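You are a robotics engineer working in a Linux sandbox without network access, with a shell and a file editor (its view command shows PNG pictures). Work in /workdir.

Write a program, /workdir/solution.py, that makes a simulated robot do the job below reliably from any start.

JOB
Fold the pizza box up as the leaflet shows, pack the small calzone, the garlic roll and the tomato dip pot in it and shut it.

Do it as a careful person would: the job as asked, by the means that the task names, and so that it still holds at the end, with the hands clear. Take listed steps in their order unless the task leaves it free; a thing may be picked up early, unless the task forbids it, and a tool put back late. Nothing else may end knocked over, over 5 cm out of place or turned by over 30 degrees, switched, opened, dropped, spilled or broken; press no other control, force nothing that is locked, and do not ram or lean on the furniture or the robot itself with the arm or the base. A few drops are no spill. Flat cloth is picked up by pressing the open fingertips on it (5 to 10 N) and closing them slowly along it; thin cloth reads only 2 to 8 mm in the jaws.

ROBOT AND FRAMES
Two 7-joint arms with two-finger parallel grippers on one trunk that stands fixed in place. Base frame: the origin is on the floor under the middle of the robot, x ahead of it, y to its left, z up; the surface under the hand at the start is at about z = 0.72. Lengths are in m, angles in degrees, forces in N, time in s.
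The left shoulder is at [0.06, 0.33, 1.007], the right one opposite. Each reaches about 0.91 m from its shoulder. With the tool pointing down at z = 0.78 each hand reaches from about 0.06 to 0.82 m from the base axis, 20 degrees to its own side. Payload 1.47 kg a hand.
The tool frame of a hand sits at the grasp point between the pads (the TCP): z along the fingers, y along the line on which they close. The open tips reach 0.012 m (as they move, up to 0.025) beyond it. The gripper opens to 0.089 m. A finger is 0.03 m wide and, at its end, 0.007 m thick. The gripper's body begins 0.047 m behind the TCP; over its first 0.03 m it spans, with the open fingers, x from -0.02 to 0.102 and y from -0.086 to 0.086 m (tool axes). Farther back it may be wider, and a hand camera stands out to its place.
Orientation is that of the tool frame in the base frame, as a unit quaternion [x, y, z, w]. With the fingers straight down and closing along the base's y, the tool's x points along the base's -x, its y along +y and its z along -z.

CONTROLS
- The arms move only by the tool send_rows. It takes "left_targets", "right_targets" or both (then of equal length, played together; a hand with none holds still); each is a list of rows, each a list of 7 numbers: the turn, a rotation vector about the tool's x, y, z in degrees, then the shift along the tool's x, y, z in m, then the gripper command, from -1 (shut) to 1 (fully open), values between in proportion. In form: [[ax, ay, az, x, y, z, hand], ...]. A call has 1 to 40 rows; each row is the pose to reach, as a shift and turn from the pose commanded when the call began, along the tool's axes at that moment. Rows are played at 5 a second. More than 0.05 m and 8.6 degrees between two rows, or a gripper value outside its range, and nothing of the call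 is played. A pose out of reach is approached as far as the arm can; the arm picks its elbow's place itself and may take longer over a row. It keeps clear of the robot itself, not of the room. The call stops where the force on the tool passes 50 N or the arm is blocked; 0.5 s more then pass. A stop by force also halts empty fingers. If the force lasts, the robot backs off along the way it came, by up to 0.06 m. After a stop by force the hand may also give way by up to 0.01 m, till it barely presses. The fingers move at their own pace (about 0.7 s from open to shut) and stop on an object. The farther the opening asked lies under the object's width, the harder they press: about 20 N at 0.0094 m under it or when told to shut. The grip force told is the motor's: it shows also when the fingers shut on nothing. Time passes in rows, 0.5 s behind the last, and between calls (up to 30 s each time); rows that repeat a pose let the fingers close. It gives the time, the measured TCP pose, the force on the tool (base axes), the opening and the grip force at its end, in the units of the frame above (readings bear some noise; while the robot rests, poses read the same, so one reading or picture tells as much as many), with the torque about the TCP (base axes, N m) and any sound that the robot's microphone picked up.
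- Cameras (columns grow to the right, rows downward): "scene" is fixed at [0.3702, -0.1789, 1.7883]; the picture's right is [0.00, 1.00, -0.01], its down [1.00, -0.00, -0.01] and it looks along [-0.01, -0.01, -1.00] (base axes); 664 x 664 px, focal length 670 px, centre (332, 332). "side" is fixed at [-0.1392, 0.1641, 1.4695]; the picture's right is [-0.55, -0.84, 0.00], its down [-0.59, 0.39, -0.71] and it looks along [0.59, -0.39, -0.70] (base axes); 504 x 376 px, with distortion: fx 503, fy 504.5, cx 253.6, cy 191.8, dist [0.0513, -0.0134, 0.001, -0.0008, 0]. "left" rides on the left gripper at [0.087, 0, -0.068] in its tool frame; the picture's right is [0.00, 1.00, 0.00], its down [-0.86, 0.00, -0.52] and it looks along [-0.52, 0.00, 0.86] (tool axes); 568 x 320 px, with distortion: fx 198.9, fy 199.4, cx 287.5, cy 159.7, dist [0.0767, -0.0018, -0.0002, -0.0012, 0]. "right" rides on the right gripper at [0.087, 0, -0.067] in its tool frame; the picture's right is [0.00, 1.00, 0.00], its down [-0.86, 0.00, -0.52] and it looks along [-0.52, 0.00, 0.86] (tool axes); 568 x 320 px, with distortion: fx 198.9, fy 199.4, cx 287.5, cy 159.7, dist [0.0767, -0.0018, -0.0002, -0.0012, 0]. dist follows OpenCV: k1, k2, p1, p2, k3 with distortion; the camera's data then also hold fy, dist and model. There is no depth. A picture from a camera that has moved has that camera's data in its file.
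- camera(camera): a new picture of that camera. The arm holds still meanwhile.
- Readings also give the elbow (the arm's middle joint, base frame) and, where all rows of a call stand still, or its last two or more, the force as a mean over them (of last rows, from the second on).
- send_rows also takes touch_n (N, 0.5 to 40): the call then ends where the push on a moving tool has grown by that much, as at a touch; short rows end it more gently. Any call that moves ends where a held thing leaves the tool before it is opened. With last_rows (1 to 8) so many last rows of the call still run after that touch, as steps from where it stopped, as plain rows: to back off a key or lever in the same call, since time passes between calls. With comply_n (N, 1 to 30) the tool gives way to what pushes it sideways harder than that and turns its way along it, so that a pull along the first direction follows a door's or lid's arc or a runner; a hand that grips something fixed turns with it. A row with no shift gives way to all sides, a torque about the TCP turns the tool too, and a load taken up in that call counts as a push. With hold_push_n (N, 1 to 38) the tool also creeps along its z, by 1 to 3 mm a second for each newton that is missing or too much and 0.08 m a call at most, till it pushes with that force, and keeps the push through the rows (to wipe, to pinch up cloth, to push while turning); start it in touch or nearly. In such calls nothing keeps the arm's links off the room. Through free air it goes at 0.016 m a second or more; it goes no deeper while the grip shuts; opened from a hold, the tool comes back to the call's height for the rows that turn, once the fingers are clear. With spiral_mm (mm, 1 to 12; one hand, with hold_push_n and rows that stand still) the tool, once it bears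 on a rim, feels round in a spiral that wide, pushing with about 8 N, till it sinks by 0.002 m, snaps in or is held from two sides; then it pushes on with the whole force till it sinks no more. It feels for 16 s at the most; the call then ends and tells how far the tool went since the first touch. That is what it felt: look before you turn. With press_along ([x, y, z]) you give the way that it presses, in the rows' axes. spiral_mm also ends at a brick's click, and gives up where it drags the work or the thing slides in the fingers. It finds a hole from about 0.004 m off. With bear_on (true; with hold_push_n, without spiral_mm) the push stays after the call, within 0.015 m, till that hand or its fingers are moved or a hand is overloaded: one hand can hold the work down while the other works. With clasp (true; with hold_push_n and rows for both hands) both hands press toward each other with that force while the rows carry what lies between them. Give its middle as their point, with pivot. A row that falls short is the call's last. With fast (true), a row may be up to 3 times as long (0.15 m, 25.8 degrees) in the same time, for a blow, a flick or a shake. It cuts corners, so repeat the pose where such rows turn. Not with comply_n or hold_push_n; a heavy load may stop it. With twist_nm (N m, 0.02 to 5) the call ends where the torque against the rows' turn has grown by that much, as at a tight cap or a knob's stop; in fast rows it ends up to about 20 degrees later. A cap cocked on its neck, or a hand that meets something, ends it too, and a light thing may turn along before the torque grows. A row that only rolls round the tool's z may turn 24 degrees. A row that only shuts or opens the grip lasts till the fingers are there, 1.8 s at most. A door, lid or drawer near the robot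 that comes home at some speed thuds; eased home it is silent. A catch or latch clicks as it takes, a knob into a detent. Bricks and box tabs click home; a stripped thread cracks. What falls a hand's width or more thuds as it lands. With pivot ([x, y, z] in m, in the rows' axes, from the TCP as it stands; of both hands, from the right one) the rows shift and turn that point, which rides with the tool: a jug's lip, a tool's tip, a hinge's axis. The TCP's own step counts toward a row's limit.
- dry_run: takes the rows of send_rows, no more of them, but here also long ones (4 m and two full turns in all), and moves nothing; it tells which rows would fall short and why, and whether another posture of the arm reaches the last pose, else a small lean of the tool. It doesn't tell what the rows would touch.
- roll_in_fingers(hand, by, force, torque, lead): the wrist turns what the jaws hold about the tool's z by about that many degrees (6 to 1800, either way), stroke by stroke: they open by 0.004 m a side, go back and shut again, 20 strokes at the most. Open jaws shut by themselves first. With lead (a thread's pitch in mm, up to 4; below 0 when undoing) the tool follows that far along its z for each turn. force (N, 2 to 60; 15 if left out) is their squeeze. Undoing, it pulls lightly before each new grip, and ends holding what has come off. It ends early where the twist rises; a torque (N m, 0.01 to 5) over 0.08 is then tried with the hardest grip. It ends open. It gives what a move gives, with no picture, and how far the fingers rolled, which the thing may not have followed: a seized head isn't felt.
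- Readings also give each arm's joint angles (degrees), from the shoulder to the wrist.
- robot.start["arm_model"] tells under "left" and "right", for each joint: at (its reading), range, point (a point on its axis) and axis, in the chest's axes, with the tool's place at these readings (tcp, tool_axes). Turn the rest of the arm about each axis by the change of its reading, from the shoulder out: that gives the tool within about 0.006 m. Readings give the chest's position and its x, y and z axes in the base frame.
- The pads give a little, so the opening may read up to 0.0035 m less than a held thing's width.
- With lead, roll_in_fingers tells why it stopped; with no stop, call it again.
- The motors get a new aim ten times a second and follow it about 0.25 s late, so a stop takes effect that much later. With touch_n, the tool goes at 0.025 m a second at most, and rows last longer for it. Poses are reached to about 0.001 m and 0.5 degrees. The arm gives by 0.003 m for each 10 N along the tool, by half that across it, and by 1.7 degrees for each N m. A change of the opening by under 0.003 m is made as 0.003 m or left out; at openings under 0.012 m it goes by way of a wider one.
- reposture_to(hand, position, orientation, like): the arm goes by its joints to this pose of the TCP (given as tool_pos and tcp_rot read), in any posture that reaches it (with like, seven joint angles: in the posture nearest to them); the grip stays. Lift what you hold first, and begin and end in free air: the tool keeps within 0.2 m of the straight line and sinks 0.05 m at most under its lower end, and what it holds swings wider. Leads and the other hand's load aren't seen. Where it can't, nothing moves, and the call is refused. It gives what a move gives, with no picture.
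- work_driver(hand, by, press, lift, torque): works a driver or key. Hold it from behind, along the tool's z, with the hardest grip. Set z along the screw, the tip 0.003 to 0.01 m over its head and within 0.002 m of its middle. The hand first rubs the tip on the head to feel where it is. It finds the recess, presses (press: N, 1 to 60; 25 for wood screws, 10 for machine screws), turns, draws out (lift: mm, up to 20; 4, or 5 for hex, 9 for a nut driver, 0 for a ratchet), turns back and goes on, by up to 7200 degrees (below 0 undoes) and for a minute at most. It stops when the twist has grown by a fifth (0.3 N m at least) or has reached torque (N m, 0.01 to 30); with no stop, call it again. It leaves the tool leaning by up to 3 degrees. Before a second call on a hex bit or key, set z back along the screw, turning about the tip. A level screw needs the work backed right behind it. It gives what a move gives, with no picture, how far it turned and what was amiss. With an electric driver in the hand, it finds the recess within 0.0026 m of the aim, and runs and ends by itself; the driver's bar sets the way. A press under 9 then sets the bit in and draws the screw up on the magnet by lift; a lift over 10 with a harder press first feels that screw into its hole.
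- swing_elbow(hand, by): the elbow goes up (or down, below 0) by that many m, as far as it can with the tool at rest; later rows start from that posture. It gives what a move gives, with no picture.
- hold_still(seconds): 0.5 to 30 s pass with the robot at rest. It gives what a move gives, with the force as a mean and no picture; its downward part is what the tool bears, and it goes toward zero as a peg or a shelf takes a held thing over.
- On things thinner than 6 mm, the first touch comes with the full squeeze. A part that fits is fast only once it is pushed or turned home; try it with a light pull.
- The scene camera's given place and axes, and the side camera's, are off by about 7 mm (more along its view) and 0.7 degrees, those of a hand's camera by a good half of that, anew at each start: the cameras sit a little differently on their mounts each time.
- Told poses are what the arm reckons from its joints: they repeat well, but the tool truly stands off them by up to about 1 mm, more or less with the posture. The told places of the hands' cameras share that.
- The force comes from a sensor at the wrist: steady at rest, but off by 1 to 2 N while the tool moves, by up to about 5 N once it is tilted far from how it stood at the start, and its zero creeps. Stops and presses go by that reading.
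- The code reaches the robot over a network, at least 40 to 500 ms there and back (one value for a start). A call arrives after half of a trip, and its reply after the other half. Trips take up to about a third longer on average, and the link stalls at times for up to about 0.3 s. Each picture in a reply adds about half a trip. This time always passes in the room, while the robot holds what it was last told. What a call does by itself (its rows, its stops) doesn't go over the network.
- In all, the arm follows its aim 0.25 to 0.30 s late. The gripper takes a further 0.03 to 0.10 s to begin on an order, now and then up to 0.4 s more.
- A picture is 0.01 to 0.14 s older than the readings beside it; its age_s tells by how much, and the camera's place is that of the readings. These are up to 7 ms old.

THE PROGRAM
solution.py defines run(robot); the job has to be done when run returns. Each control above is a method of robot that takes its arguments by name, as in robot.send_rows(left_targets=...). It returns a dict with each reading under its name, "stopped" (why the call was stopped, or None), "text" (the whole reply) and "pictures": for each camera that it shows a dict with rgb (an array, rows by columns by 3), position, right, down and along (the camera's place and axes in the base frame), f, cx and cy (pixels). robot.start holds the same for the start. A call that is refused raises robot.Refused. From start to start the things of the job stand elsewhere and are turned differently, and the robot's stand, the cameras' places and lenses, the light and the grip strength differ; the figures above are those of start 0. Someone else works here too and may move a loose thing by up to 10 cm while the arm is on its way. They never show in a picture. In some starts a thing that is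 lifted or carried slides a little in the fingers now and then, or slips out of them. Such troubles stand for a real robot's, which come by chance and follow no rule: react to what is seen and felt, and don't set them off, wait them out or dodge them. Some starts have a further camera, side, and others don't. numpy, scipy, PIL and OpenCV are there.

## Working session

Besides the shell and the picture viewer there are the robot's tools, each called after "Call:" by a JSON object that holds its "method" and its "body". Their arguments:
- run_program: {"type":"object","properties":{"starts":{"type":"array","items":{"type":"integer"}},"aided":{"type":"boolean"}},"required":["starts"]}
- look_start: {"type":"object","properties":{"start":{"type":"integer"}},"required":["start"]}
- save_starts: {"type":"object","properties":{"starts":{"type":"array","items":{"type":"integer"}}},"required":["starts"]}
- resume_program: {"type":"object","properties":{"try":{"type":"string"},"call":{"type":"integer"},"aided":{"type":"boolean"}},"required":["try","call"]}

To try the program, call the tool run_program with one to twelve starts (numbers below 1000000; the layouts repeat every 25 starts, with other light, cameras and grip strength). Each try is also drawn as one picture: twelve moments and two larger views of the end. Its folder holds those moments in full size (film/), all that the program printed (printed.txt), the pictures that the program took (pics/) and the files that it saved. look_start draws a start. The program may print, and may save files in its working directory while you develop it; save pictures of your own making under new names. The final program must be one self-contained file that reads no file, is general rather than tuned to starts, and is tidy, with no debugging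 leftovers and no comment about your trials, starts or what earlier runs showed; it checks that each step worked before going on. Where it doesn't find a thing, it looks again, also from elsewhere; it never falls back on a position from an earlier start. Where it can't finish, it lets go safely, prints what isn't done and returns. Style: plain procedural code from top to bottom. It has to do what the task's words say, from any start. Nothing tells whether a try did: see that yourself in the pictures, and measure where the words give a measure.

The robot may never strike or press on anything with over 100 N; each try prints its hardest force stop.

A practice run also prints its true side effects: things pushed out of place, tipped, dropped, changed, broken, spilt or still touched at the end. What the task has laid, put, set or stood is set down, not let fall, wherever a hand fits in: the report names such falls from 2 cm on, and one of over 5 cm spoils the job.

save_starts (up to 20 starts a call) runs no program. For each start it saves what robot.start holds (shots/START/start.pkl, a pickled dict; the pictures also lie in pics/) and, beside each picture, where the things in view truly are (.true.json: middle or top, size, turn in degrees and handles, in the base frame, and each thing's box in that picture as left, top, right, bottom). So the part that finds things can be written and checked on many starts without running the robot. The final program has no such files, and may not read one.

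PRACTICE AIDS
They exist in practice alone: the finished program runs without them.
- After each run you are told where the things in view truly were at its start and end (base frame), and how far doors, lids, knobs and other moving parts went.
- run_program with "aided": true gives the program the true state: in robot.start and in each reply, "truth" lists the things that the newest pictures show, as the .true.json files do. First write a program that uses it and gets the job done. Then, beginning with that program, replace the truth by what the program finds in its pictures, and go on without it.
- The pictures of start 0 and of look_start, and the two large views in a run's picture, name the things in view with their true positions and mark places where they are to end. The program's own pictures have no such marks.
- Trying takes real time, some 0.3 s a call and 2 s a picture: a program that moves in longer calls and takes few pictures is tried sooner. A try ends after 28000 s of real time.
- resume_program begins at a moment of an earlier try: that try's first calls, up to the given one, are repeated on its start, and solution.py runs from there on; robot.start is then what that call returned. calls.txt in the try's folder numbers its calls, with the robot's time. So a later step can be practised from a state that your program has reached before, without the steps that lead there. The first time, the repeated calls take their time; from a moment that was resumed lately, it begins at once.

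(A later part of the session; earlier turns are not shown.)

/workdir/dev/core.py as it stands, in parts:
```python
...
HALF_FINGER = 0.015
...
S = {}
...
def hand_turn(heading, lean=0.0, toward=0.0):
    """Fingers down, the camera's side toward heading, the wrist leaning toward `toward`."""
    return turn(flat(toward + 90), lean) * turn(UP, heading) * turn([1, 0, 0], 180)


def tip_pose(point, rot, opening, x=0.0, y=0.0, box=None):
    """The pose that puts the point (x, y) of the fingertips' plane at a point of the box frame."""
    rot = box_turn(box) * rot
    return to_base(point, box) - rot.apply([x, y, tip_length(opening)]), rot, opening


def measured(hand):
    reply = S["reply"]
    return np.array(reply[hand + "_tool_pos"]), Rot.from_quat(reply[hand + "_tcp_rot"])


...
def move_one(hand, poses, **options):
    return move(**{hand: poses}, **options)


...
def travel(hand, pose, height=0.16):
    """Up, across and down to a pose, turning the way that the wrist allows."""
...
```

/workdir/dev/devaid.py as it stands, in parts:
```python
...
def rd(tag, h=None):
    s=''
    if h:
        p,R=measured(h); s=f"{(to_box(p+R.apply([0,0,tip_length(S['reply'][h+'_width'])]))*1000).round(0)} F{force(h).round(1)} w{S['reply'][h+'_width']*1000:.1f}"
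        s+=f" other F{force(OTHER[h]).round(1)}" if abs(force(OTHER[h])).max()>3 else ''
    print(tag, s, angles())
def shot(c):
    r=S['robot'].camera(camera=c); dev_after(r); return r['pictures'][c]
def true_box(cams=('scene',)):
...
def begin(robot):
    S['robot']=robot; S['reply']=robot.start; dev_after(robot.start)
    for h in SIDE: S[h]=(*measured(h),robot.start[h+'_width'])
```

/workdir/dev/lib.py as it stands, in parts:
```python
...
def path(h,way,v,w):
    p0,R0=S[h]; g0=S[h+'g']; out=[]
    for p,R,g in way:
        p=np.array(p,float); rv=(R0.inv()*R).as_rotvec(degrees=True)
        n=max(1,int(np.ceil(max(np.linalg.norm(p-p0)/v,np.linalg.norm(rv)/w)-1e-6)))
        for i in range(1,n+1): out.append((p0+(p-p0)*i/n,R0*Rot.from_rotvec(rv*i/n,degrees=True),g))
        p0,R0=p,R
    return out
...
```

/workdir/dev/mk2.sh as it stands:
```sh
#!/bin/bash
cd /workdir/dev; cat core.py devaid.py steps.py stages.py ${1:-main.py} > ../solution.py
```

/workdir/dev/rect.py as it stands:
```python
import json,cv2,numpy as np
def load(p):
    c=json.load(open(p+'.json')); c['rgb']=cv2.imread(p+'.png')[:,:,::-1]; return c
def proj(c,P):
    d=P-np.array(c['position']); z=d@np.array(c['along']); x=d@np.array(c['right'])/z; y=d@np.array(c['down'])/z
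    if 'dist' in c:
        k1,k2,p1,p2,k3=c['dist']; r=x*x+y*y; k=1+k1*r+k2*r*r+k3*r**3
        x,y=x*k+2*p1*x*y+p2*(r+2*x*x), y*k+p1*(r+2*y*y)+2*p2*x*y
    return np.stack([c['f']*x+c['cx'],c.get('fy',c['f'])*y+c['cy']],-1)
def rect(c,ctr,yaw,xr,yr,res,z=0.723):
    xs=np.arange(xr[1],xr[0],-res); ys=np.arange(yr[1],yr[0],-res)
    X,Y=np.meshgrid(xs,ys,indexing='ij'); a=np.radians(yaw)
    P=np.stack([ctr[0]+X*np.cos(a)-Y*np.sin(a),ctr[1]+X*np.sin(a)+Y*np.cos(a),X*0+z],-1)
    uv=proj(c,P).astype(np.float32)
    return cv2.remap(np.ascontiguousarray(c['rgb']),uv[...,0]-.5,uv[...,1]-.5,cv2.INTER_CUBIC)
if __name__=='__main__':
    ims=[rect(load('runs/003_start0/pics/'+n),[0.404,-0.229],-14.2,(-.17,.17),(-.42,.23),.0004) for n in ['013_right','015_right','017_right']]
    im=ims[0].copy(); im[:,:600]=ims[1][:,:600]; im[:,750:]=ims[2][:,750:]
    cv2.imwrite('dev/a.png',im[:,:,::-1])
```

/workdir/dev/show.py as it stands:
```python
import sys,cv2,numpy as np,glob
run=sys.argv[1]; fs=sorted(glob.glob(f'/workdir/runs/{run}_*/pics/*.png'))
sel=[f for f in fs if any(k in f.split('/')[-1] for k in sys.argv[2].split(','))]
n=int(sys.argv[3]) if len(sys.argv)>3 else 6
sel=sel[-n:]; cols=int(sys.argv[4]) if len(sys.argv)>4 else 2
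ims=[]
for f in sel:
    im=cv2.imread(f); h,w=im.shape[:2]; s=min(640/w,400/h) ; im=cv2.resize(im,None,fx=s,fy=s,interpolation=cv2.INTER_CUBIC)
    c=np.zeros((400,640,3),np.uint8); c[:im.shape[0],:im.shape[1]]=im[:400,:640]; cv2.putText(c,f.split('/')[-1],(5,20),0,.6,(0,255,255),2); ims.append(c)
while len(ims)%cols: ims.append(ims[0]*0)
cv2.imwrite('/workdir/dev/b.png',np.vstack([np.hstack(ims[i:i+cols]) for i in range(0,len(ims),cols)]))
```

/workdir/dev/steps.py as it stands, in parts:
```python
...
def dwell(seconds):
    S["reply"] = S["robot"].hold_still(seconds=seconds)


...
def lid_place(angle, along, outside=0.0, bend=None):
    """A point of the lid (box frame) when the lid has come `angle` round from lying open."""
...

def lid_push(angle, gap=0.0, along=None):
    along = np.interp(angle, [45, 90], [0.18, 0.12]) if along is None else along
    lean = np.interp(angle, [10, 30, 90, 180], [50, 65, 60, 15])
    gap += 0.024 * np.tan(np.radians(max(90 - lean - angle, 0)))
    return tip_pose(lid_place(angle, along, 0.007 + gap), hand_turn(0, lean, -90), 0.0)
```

Call:
{"method": "resume_program", "body": {"try": "035_start0", "call": 308, "aided": true}}

```text
start 0: the program crashed; ended at 561 s after 3 calls; force stops 0; side effects: pizza box is still touched; picture: runs/036_start0/film.png
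truly, at the start (base frame, m): pizza box middle [0.404, -0.229, 0.721], turned 166.0 degrees; small calzone middle [0.524, 0.097, 0.748], turned -84.0 degrees; pizza box inside top [0.404, -0.231, 0.723], turned 166.0 degrees; garlic roll middle [0.405, 0.086, 0.748], turned 96.0 degrees; tomato dip pot middle [0.323, 0.078, 0.748], turned -84.0 degrees; pizza box left side middle [0.526, -0.26, 0.721], turned to 0.0 degrees (shut 90.0, open 0.0); serving board middle [0.44, 0.089, 0.726], turned -84.0 degrees; box leaflet middle [0.797, -0.219, 0.853], turned -76.0 degrees; pizza box left back ear middle [0.494, -0.387, 0.721], turned to 0.0 degrees (shut 90.0, open 0.0); pizza box left front ear middle [0.559, -0.132, 0.721], turned to -0.0 degrees (shut 90.0, open 0.0); pizza box inner wall middle [0.45, -0.05, 0.721], turned to 0.0 degrees (shut 90.0, open 0.0); pizza box back wall middle [0.372, -0.356, 0.721], turned to 0.0 degrees (shut 90.0, open 0.0); pizza box wall top middle [0.444, -0.076, 0.721], turned to -0.0 degrees (shut 90.0, open 0.0); pizza box front wall middle [0.437, -0.103, 0.721], turned to -0.0 degrees (shut 90.0, open 0.0); pizza box right front ear middle [0.316, -0.07, 0.721], turned to -0.0 degrees (shut 90.0, open 0.0); pizza box left lid wing middle [0.453, -0.51, 0.721], turned to 0.0 degrees (shut 90.0, open 0.0)
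truly, at the end (base frame, m): pizza box middle [0.43, -0.109, 0.721], turned 180.0 degrees; small calzone middle [0.524, 0.097, 0.748], turned -84.0 degrees; pizza box inside top [0.43, -0.11, 0.723], turned 180.0 degrees; garlic roll middle [0.405, 0.086, 0.748], turned 96.0 degrees; tomato dip pot middle [0.323, 0.078, 0.748], turned -84.0 degrees; pizza box inner wall middle [0.43, -0.009, 0.747], turned to 97.3 degrees (shut 90.0, open 0.0); pizza box lid flap middle [0.428, -0.457, 0.79], turned to 89.8 degrees (shut 90.0, open 0.0); pizza box wall top middle [0.43, -0.005, 0.77], turned to 81.8 degrees (shut 90.0, open 0.0); pizza box front wall middle [0.43, -0.002, 0.746], turned to 89.5 degrees (shut 90.0, open 0.0); pizza box left front ear middle [0.502, -0.006, 0.745], turned to 89.6 degrees (shut 90.0, open 0.0); pizza box left side middle [0.531, -0.109, 0.746], turned to 90.3 degrees (shut 90.0, open 0.0); pizza box right side middle [0.328, -0.108, 0.746], turned to 89.9 degrees (shut 90.0, open 0.0); serving board middle [0.44, 0.089, 0.726], turned -84.0 degrees; pizza box lid middle [0.428, -0.362, 0.749], turned to 5.5 degrees (shut 90.0, open 0.0); pizza box left back ear middle [0.504, -0.213, 0.745], turned to 88.3 degrees (shut 90.0, open 0.0); pizza box right back ear middle [0.355, -0.212, 0.745], turned to 88.4 degrees (shut 90.0, open 0.0)
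truly, parts that move: pizza box left side turns from 90 (shut) to 0 (open) degrees: 0 at the start, 0 to 90.4 on the way, 90.3 at the end; pizza box left back ear turns from 90 (shut) to 0 (open) degrees: 0 at the start, 0 to 88.4 on the way, 88.3 at the end; pizza box left front ear turns from 90 (shut) to 0 (open) degrees: -0 at the start, -0 to 89.6 on the way, 89.6 at the end; pizza box inner wall turns from 90 (shut) to 0 (open) degrees: 0 at the start, 0 to 97.3 on the way, 97.3 at the end; pizza box back wall turns from 90 (shut) to 0 (open) degrees: 0 at the start, -0.1 to 6.8 on the way, 6.8 at the end; pizza box wall top turns from 90 (shut) to 0 (open) degrees: -0 at the start, -0 to 81.8 on the way, 81.8 at the end; pizza box front wall turns from 90 (shut) to 0 (open) degrees: -0 at the start, -0 to 89.5 on the way, 89.5 at the end; pizza box right front ear turns from 90 (shut) to 0 (open) degrees: -0 at the start, -0 to -0 on the way, -0 at the end
box [ 0.43  -0.109 -0.416] backwall=7 frontwall=90 innerwall=97 Lbackear=88 Lside=90 lid=6 lidflap=90 Rbackear=88 Rside=90 walltop=82
   ! the right wrist leant on something, up to 30 N
   ! stopped in row 4 (right hand): the arm was blocked (hand on something outside); the commanded pose is now the measured one
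Traceback (most recent call last):
  File "solution.py", line 450, in run
    move_one('right',[tip_pose([0,-0.385,0.012],rot,0.0),tip_pose([0,-0.337,0.012],rot,0.0)],step=0.02); rd('under','right')
    ~~~~~~~~^^^^^^^^^^^^^^^^^^^^^^^^^^^^^^^^^^^^^^^^^^^^^^^^^^^^^^^^^^^^^^^^^^^^^^^^^^^^^^^^^^^^^^^^^^^
  File "solution.py", line 127, in move_one
    return move(**{hand: poses}, **options)
  File "solution.py", line 122, in move
    raise Trouble("a move was cut short: " + why)
<run_path>.Trouble: a move was cut short: stopped in row 4 (right hand): the arm was blocked (hand on something outside); the commanded pose is now the measured one
```

```bash
cd /workdir/dev; python3 - <<'EOF'
import cv2,glob,numpy as np
im=cv2.imread('../runs/036_start0/film.png'); print(im.shape)
cv2.imwrite('b.png',im[600:])
EOF
python3 -c "
import pickle,numpy as np
s=pickle.load(open('/workdir/shots/0/start.pkl','rb')); print(s.keys()); 
import pprint; pprint.pprint(s['arm_model'],width=200)"
```

```text
(1000, 1280, 3)
dict_keys(['stopped', 'text', 'time_s', 'left_tool_pos', 'left_tcp_rot', 'left_ft_force', 'left_ft_torque', 'left_width', 'left_finger_force', 'left_joint angles', 'left_elbow', 'right_tool_pos', 'right_tcp_rot', 'right_ft_force', 'right_ft_torque', 'right_width', 'right_finger_force', 'right_joint angles', 'right_elbow', 'chest position', 'chest axes', 'pictures', 'arm_model'])
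{'left': {'at': [30.2, -4.49, 0.41, 110.66, 0.0, 73.84, -149.38],
          'axis': [[0.0, 0.0, -1.0], [0.503, 0.8643, 0.0], [0.0676, -0.0394, -0.9969], [0.5091, 0.8607, 0.0006], [-0.8267, 0.4889, 0.2785], [0.5092, 0.8607, 0.0006], [-0.0002, -0.0006, 1.0]],
          'point': [[0.06, 0.33, 0.0], [0.06, 0.33, 0.0], [0.0402, 0.3415, 0.2921], [0.0852, 0.3149, 0.2962], [0.3869, 0.1364, 0.2753], [0.3869, 0.1364, 0.2753], [0.4524, 0.0978, 0.1783]],
          'range': [[-175.0, 175.0], [-116.0, 118.0], [-175.0, 175.0], [-3.0, 181.0], [-175.0, 175.0], [-95.0, 178.0], [-175.0, 175.0]],
          'slides': [False, False, False, False, False, False, False],
          'tcp': [0.4524, 0.0979, 0.0285],
          'tool_axes': [[-1.0, -0.0002, -0.0002], [-0.0002, 1.0, 0.0006], [0.0002, 0.0006, -1.0]]},
 'right': {'at': [114.62, -39.32, -87.56, 99.27, -39.52, 84.34, -147.5],
           'axis': [[0.0, 0.0, 1.0], [-0.9091, -0.4166, 0.0], [0.264, -0.5761, 0.7736], [-0.3608, 0.6849, 0.6331], [0.8403, 0.5332, -0.0979], [-0.5357, 0.8444, -0.0002], [0.0007, 0.0002, -1.0]],
           'point': [[0.06, -0.33, 0.0], [0.06, -0.33, 0.0], [0.1373, -0.4988, 0.2267], [0.1843, -0.4754, 0.2281], [0.5035, -0.3312, 0.2541], [0.5035, -0.3312, 0.2541], [0.5677, -0.2905, 0.1571]],
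           'range': [[-175.0, 175.0], [-116.0, 118.0], [-175.0, 175.0], [-3.0, 181.0], [-175.0, 175.0], [-95.0, 178.0], [-175.0, 175.0]],
           'slides': [False, False, False, False, False, False, False],
           'tcp': [0.5678, -0.2905, 0.0073],
           'tool_axes': [[-1.0, 0.0019, -0.0007], [0.0019, 1.0, 0.0002], [0.0007, 0.0002, -1.0]]}}
```

View /workdir/dev/b.png

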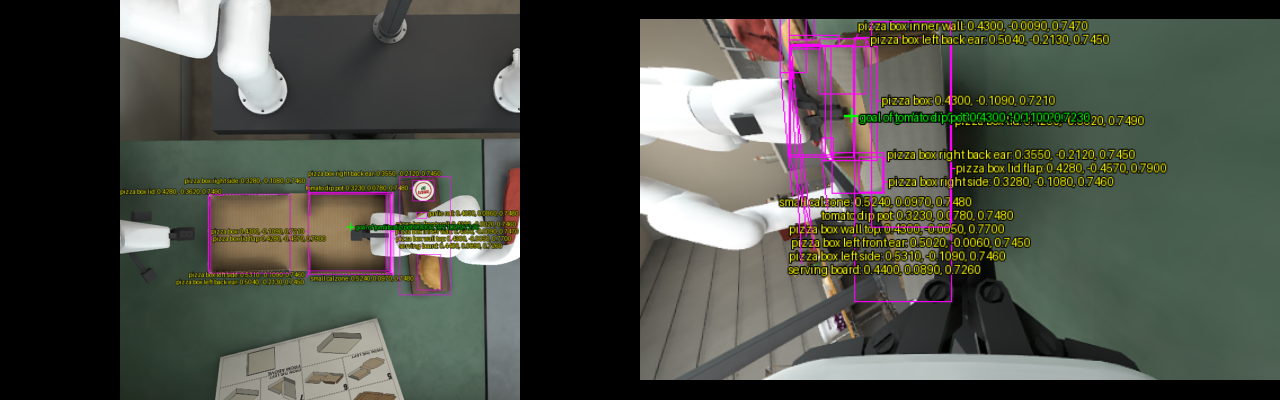

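```bash
cd /workdir/dev
python3 - <<'EOF'
s=open('steps.py').read()
a=s.index('def lid_push')
s=s[:a]+'''def lid_push(angle, gap=0.0, along=None):
    along = np.interp(angle, [45, 90], [0.185, 0.14]) if along is None else along
    lean = np.interp(angle, [10, 35, 100, 180], [42, 62, 62, 15])
    gap += 0.019 * np.tan(np.radians(max(90 - lean - angle, 0)))
    corner = HALF_FINGER * np.clip((180 - angle - lean) / 10, -1, 1)
    return tip_pose(lid_place(angle, along, 0.0015 + gap), hand_turn(90, lean, -90), 0.0, x=corner)
'''
open('steps.py','w').write(s)
EOF
cat > main.py <<'EOF'

def run(robot):
    begin(robot); true_box()
    rot=hand_turn(90,42,-90)
    travel('right',tip_pose([0,-0.39,0.10],rot,0.0))
    move_one('right',[tip_pose([0,-0.385,0.015],rot,0.0),tip_pose([0,-0.348,0.015],rot,0.0)],step=0.02); rd('under','right')
    for a in range(15,121,15):
        move_one('right',[lid_push(b) for b in (a-10,a-5,a) if b>=12],step=0.015); rd(a,'right')
    dwell(5); shot('scene'); rd('dwell','right')
    move_one('right',[lid_push(b) for b in range(110,49,-10)],step=0.02); rd('back','right'); true_box()
EOF
./mk2.sh
```

```text
(no output)
```

Call:
{"method": "resume_program", "body": {"try": "035_start0", "call": 308, "aided": true}}

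```text
start 0: the program crashed; ended at 563 s after 3 calls; force stops 0; side effects: pizza box is still touched; picture: runs/037_start0/film.png
truly, at the start (base frame, m): pizza box middle [0.404, -0.229, 0.721], turned 166.0 degrees; small calzone middle [0.524, 0.097, 0.748], turned -84.0 degrees; pizza box inside top [0.404, -0.231, 0.723], turned 166.0 degrees; garlic roll middle [0.405, 0.086, 0.748], turned 96.0 degrees; tomato dip pot middle [0.323, 0.078, 0.748], turned -84.0 degrees; pizza box left side middle [0.526, -0.26, 0.721], turned to 0.0 degrees (shut 90.0, open 0.0); serving board middle [0.44, 0.089, 0.726], turned -84.0 degrees; box leaflet middle [0.797, -0.219, 0.853], turned -76.0 degrees; pizza box left back ear middle [0.494, -0.387, 0.721], turned to 0.0 degrees (shut 90.0, open 0.0); pizza box left front ear middle [0.559, -0.132, 0.721], turned to -0.0 degrees (shut 90.0, open 0.0); pizza box inner wall middle [0.45, -0.05, 0.721], turned to 0.0 degrees (shut 90.0, open 0.0); pizza box back wall middle [0.372, -0.356, 0.721], turned to 0.0 degrees (shut 90.0, open 0.0); pizza box wall top middle [0.444, -0.076, 0.721], turned to -0.0 degrees (shut 90.0, open 0.0); pizza box front wall middle [0.437, -0.103, 0.721], turned to -0.0 degrees (shut 90.0, open 0.0); pizza box right front ear middle [0.316, -0.07, 0.721], turned to -0.0 degrees (shut 90.0, open 0.0); pizza box left lid wing middle [0.453, -0.51, 0.721], turned to 0.0 degrees (shut 90.0, open 0.0)
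truly, at the end (base frame, m): pizza box middle [0.43, -0.109, 0.721], turned 180.0 degrees; small calzone middle [0.524, 0.097, 0.748], turned -84.0 degrees; pizza box inside top [0.43, -0.111, 0.723], turned 180.0 degrees; garlic roll middle [0.405, 0.086, 0.748], turned 96.0 degrees; tomato dip pot middle [0.323, 0.078, 0.748], turned -84.0 degrees; pizza box inner wall middle [0.431, -0.009, 0.747], turned to 97.3 degrees (shut 90.0, open 0.0); pizza box lid flap middle [0.428, -0.458, 0.79], turned to 89.8 degrees (shut 90.0, open 0.0); pizza box wall top middle [0.431, -0.006, 0.77], turned to 81.8 degrees (shut 90.0, open 0.0); pizza box front wall middle [0.431, -0.002, 0.746], turned to 89.5 degrees (shut 90.0, open 0.0); pizza box left side middle [0.531, -0.11, 0.746], turned to 90.3 degrees (shut 90.0, open 0.0); pizza box right side middle [0.329, -0.109, 0.746], turned to 89.9 degrees (shut 90.0, open 0.0); serving board middle [0.44, 0.089, 0.726], turned -84.0 degrees; pizza box lid middle [0.429, -0.363, 0.749], turned to 5.5 degrees (shut 90.0, open 0.0); pizza box left back ear middle [0.504, -0.214, 0.745], turned to 88.3 degrees (shut 90.0, open 0.0); pizza box right back ear middle [0.355, -0.213, 0.745], turned to 88.4 degrees (shut 90.0, open 0.0); pizza box back wall middle [0.429, -0.24, 0.724], turned to 6.7 degrees (shut 90.0, open 0.0)
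truly, parts that move: pizza box left side turns from 90 (shut) to 0 (open) degrees: 0 at the start, 0 to 90.3 on the way, 90.3 at the end; pizza box left back ear turns from 90 (shut) to 0 (open) degrees: 0 at the start, 0 to 88.3 on the way, 88.3 at the end; pizza box left front ear turns from 90 (shut) to 0 (open) degrees: -0 at the start, -0 to -0 on the way, -0 at the end; pizza box inner wall turns from 90 (shut) to 0 (open) degrees: 0 at the start, 0 to 97.3 on the way, 97.3 at the end; pizza box back wall turns from 90 (shut) to 0 (open) degrees: 0 at the start, 0 to 6.7 on the way, 6.7 at the end; pizza box wall top turns from 90 (shut) to 0 (open) degrees: -0 at the start, -0 to 81.8 on the way, 81.8 at the end; pizza box front wall turns from 90 (shut) to 0 (open) degrees: -0 at the start, -0 to 89.5 on the way, 89.5 at the end; pizza box right front ear turns from 90 (shut) to 0 (open) degrees: -0 at the start, -0 to -0 on the way, -0 at the end
box [ 0.43  -0.109 -0.416] backwall=7 frontwall=90 innerwall=97 Lbackear=88 Lside=90 lid=6 lidflap=90 Rbackear=88 Rside=90 walltop=82
   ! the right forearm leant on something, up to 33 N
   ! stopped in row 5 (right hand): the arm was blocked (forearm on something outside); the commanded pose is now the measured one
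Traceback (most recent call last):
  File "solution.py", line 451, in run
    move_one('right',[tip_pose([0,-0.385,0.015],rot,0.0),tip_pose([0,-0.348,0.015],rot,0.0)],step=0.02); rd('under','right')
    ~~~~~~~~^^^^^^^^^^^^^^^^^^^^^^^^^^^^^^^^^^^^^^^^^^^^^^^^^^^^^^^^^^^^^^^^^^^^^^^^^^^^^^^^^^^^^^^^^^^
  File "solution.py", line 127, in move_one
    return move(**{hand: poses}, **options)
  File "solution.py", line 122, in move
    raise Trouble("a move was cut short: " + why)
<run_path>.Trouble: a move was cut short: stopped in row 5 (right hand): the arm was blocked (forearm on something outside); the commanded pose is now the measured one
```

```bash
cd /workdir/dev; cat >> devaid.py <<'EOF'
def arm(h):
    r=S['reply']; print(h,'joints',r[h+'_joint angles'],'elbow',r[h+'_elbow'])
EOF
cat > main.py <<'EOF'

def run(robot):
    begin(robot); arm('right'); arm('left'); print(measured('right')[0]); shot('side'); shot('scene')
EOF
./mk2.sh; tail -2 ../runs/037_start0/calls.txt; ls ../runs/037_start0/pics ../runs/037_start0/film
```

```text
310 561.2 s send_rows
311 562.6 s send_rows
../runs/037_start0/film:
00_556s.png
01_556s.png
02_556s.png
03_557s.png
04_557s.png
05_557s.png
06_557s.png
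07_557s.png
08_557s.png
09_563s.png
10_563s.png
11_563s.png

../runs/037_start0/pics:
366_scene.json
366_scene.png
```

Call:
{"method": "resume_program", "body": {"try": "037_start0", "call": 311, "aided": true}}

```text
start 0: the program ran to its end; ended at 563 s after 2 calls; force stops 0; side effects: pizza box is still touched; picture: runs/038_start0/film.png
truly, at the start (base frame, m): pizza box middle [0.404, -0.229, 0.721], turned 166.0 degrees; small calzone middle [0.524, 0.097, 0.748], turned -84.0 degrees; pizza box inside top [0.404, -0.231, 0.723], turned 166.0 degrees; garlic roll middle [0.405, 0.086, 0.748], turned 96.0 degrees; tomato dip pot middle [0.323, 0.078, 0.748], turned -84.0 degrees; pizza box left side middle [0.526, -0.26, 0.721], turned to 0.0 degrees (shut 90.0, open 0.0); serving board middle [0.44, 0.089, 0.726], turned -84.0 degrees; box leaflet middle [0.797, -0.219, 0.853], turned -76.0 degrees; pizza box left back ear middle [0.494, -0.387, 0.721], turned to 0.0 degrees (shut 90.0, open 0.0); pizza box left front ear middle [0.559, -0.132, 0.721], turned to -0.0 degrees (shut 90.0, open 0.0); pizza box inner wall middle [0.45, -0.05, 0.721], turned to 0.0 degrees (shut 90.0, open 0.0); pizza box back wall middle [0.372, -0.356, 0.721], turned to 0.0 degrees (shut 90.0, open 0.0); pizza box wall top middle [0.444, -0.076, 0.721], turned to -0.0 degrees (shut 90.0, open 0.0); pizza box front wall middle [0.437, -0.103, 0.721], turned to -0.0 degrees (shut 90.0, open 0.0); pizza box right front ear middle [0.316, -0.07, 0.721], turned to -0.0 degrees (shut 90.0, open 0.0); pizza box left lid wing middle [0.453, -0.51, 0.721], turned to 0.0 degrees (shut 90.0, open 0.0)
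truly, at the end (base frame, m): pizza box middle [0.43, -0.109, 0.721], turned 180.0 degrees; small calzone middle [0.524, 0.097, 0.748], turned -84.0 degrees; pizza box inside top [0.43, -0.111, 0.723], turned 180.0 degrees; garlic roll middle [0.405, 0.086, 0.748], turned 96.0 degrees; tomato dip pot middle [0.323, 0.078, 0.748], turned -84.0 degrees; pizza box inner wall middle [0.431, -0.01, 0.747], turned to 97.3 degrees (shut 90.0, open 0.0); pizza box lid flap middle [0.428, -0.458, 0.79], turned to 89.8 degrees (shut 90.0, open 0.0); pizza box wall top middle [0.431, -0.006, 0.77], turned to 81.8 degrees (shut 90.0, open 0.0); pizza box front wall middle [0.431, -0.002, 0.746], turned to 89.5 degrees (shut 90.0, open 0.0); pizza box left side middle [0.531, -0.11, 0.746], turned to 90.3 degrees (shut 90.0, open 0.0); pizza box right side middle [0.329, -0.109, 0.746], turned to 89.9 degrees (shut 90.0, open 0.0); serving board middle [0.44, 0.089, 0.726], turned -84.0 degrees; pizza box lid middle [0.429, -0.363, 0.749], turned to 5.5 degrees (shut 90.0, open 0.0); pizza box left back ear middle [0.504, -0.214, 0.745], turned to 88.3 degrees (shut 90.0, open 0.0); pizza box right back ear middle [0.355, -0.213, 0.745], turned to 88.4 degrees (shut 90.0, open 0.0); pizza box back wall middle [0.429, -0.24, 0.724], turned to 6.7 degrees (shut 90.0, open 0.0)
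truly, parts that move: pizza box left side turns from 90 (shut) to 0 (open) degrees: 0 at the start, 0 to 90.3 on the way, 90.3 at the end; pizza box left back ear turns from 90 (shut) to 0 (open) degrees: 0 at the start, 0 to 88.3 on the way, 88.3 at the end; pizza box left front ear turns from 90 (shut) to 0 (open) degrees: -0 at the start, -0 to -0 on the way, -0 at the end; pizza box inner wall turns from 90 (shut) to 0 (open) degrees: 0 at the start, 0 to 97.3 on the way, 97.3 at the end; pizza box back wall turns from 90 (shut) to 0 (open) degrees: 0 at the start, 0 to 6.7 on the way, 6.7 at the end; pizza box wall top turns from 90 (shut) to 0 (open) degrees: -0 at the start, -0 to 81.8 on the way, 81.8 at the end; pizza box front wall turns from 90 (shut) to 0 (open) degrees: -0 at the start, -0 to 89.5 on the way, 89.5 at the end; pizza box right front ear turns from 90 (shut) to 0 (open) degrees: -0 at the start, -0 to -0 on the way, -0 at the end
   ! the right forearm leant on something, up to 33 N
   ! stopped in row 5 (right hand): the arm was blocked (forearm on something outside); the commanded pose is now the measured one
right joints [71.2, -75.3, -100.9, 115.6, -37.8, 75.2, -97.9] elbow [0.0171, -0.6169, 1.072]
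left joints [-15.0, 49.4, 50.3, 125.5, -50.4, 9.1, -22.3] elbow [0.3061, 0.3538, 1.1719]
[ 0.4302 -0.5135  0.7987]
```

```bash
cd /workdir/dev; python3 show.py 038 side,scene 2; python3 - <<'EOF'
import cv2,numpy as np
ims=[cv2.resize(cv2.imread(f'/workdir/shots/{n}/pics/000_side.png'),(504,376)) for n in range(25) if __import__('os').path.exists(f'/workdir/shots/{n}/pics/000_side.png')]
print(len(ims))
while len(ims)%4: ims.append(ims[0]*0)
cv2.imwrite('m1.png',cv2.resize(np.vstack([np.hstack(ims[i:i+4]) for i in range(0,len(ims),4)]),None,fx=.75,fy=.75,interpolation=cv2.INTER_AREA))
EOF
```

```text
25
```

View /workdir/dev/b.png

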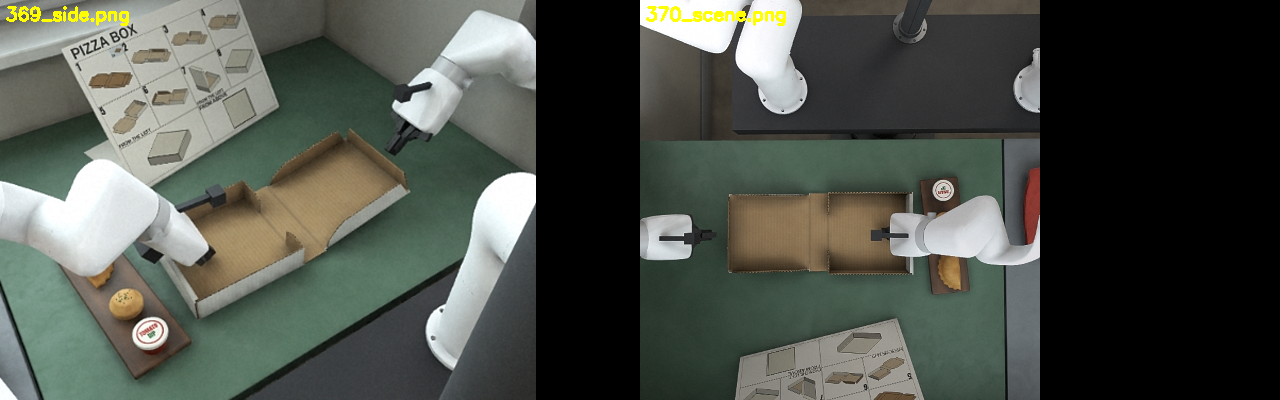

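View /workdir/dev/m1.png

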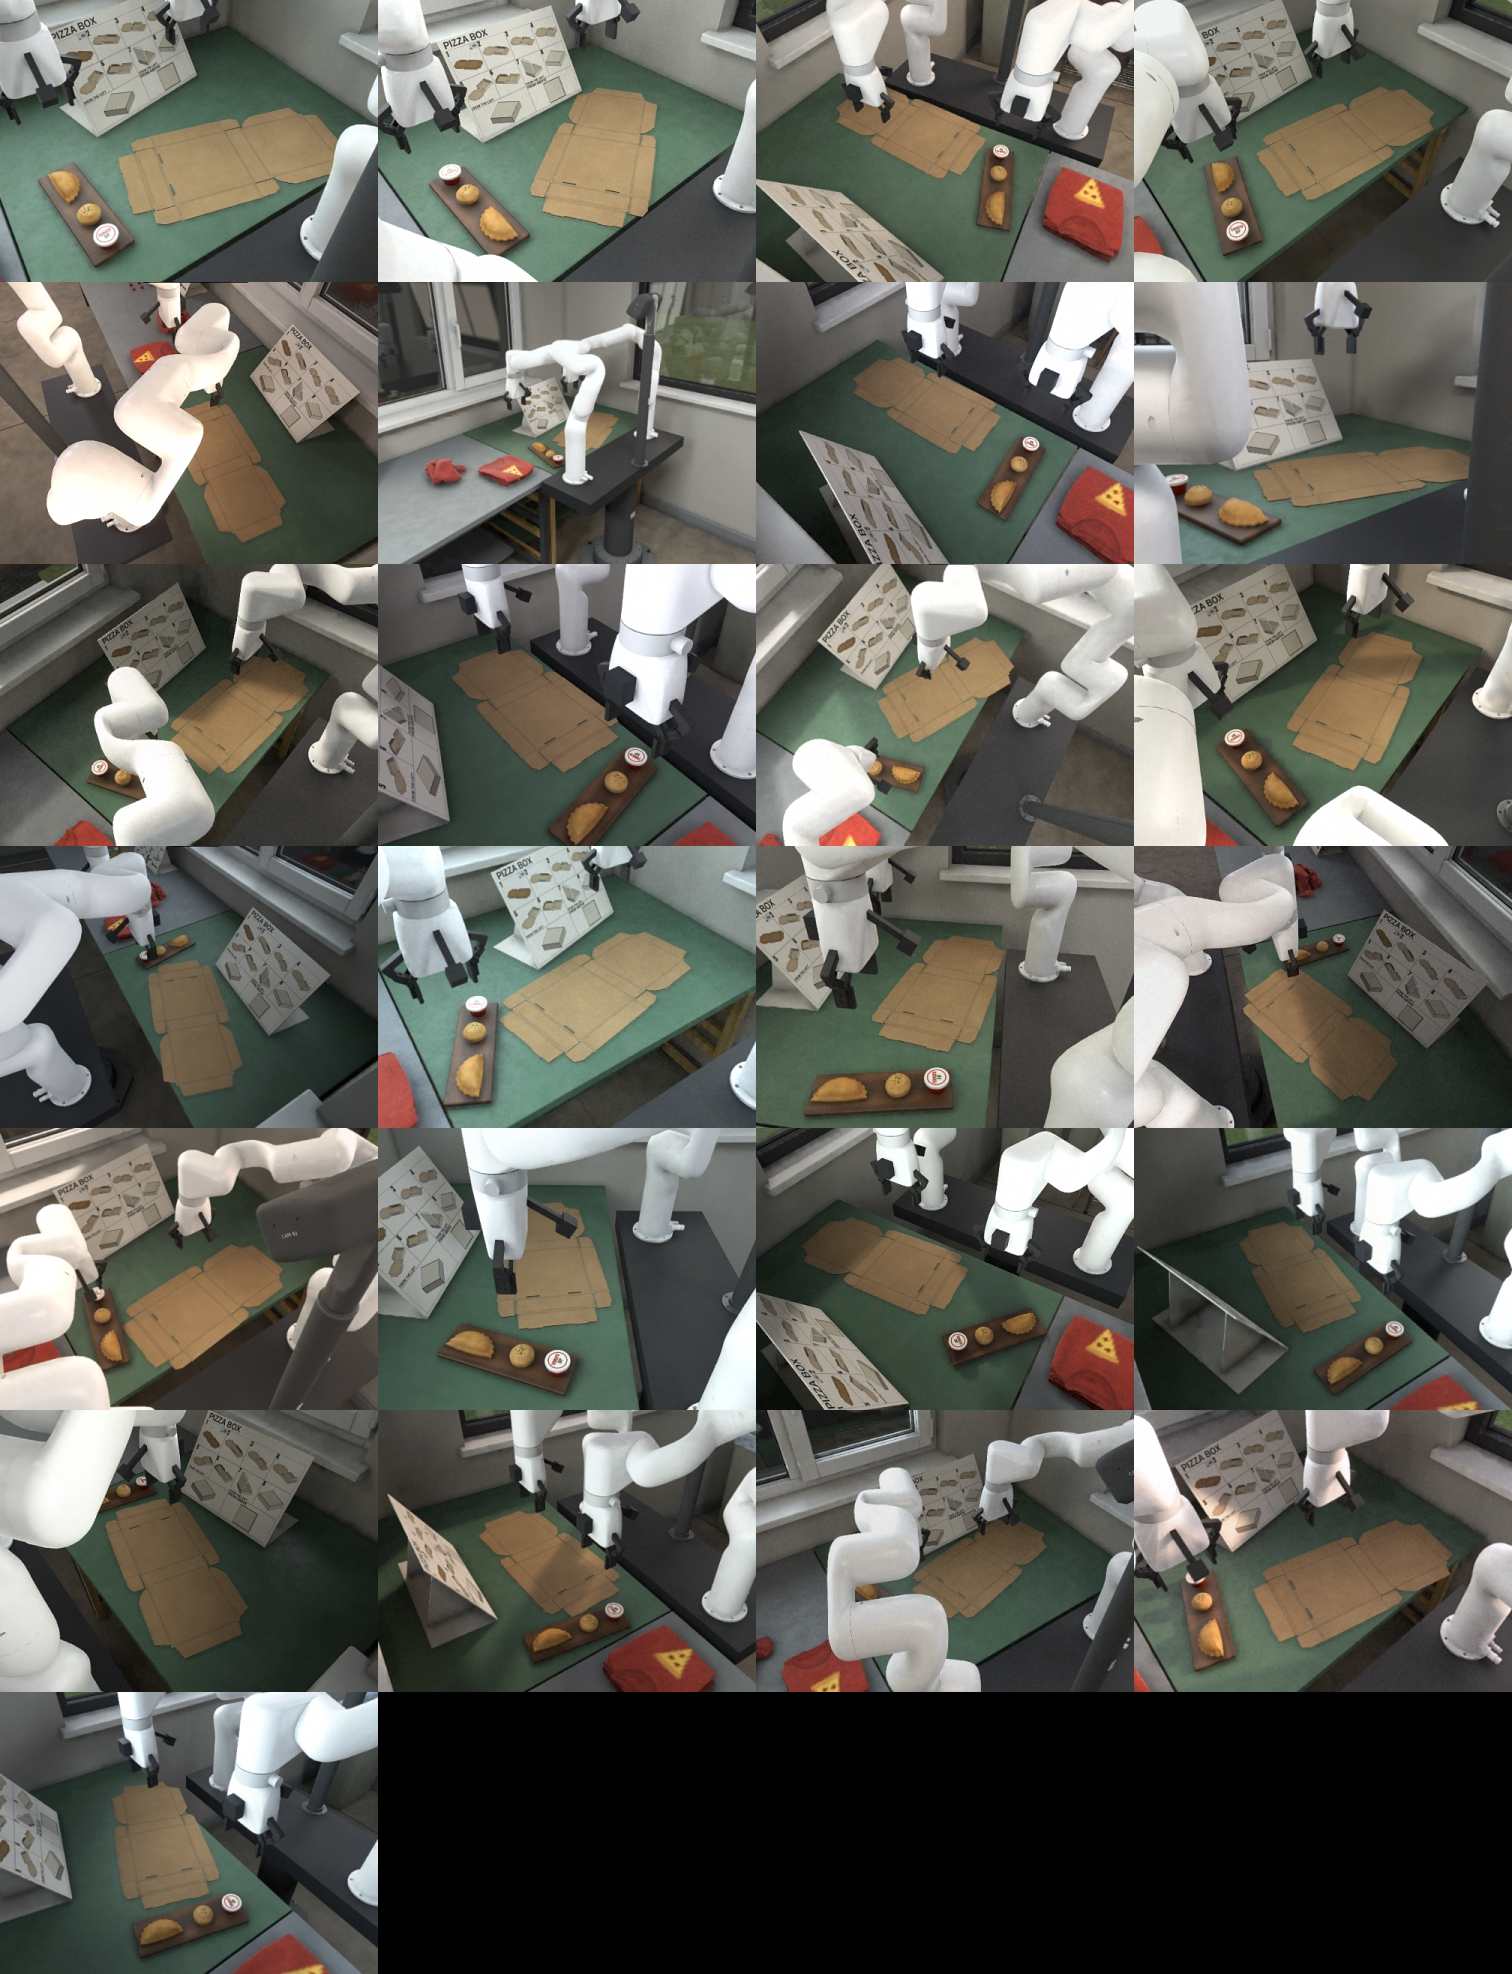

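```bash
cd /workdir/dev; cat > walls.py <<'EOF'
import sys; sys.path.insert(0,'/workdir/dev')
from rect import *
ims=[]
for n in [0,1,3,5,8,10,11,13,14,17,20,23]:
  for cam in ('side',):
    c=load(f'/workdir/shots/{n}/pics/000_{cam}')
    res=.003
    im=rect(c,[0,0],0,(0,1.2),(-1.1,.45),res,z=.72).copy()
    for y in np.arange(-1.0,.41,.1):
        u=int((.45-y)/res); cv2.line(im,(u,0),(u,400),(0,255,255) if abs(y+.8)>.01 else (255,0,0),1)
    cv2.putText(im,str(n),(5,25),0,.8,(255,0,0),2); ims.append(im)
cv2.imwrite('/workdir/dev/b.png',np.vstack([np.hstack(ims[i:i+3]) for i in range(0,len(ims),3)])[:,:,::-1])
EOF
python3 walls.py
```

```text
(no output)
```

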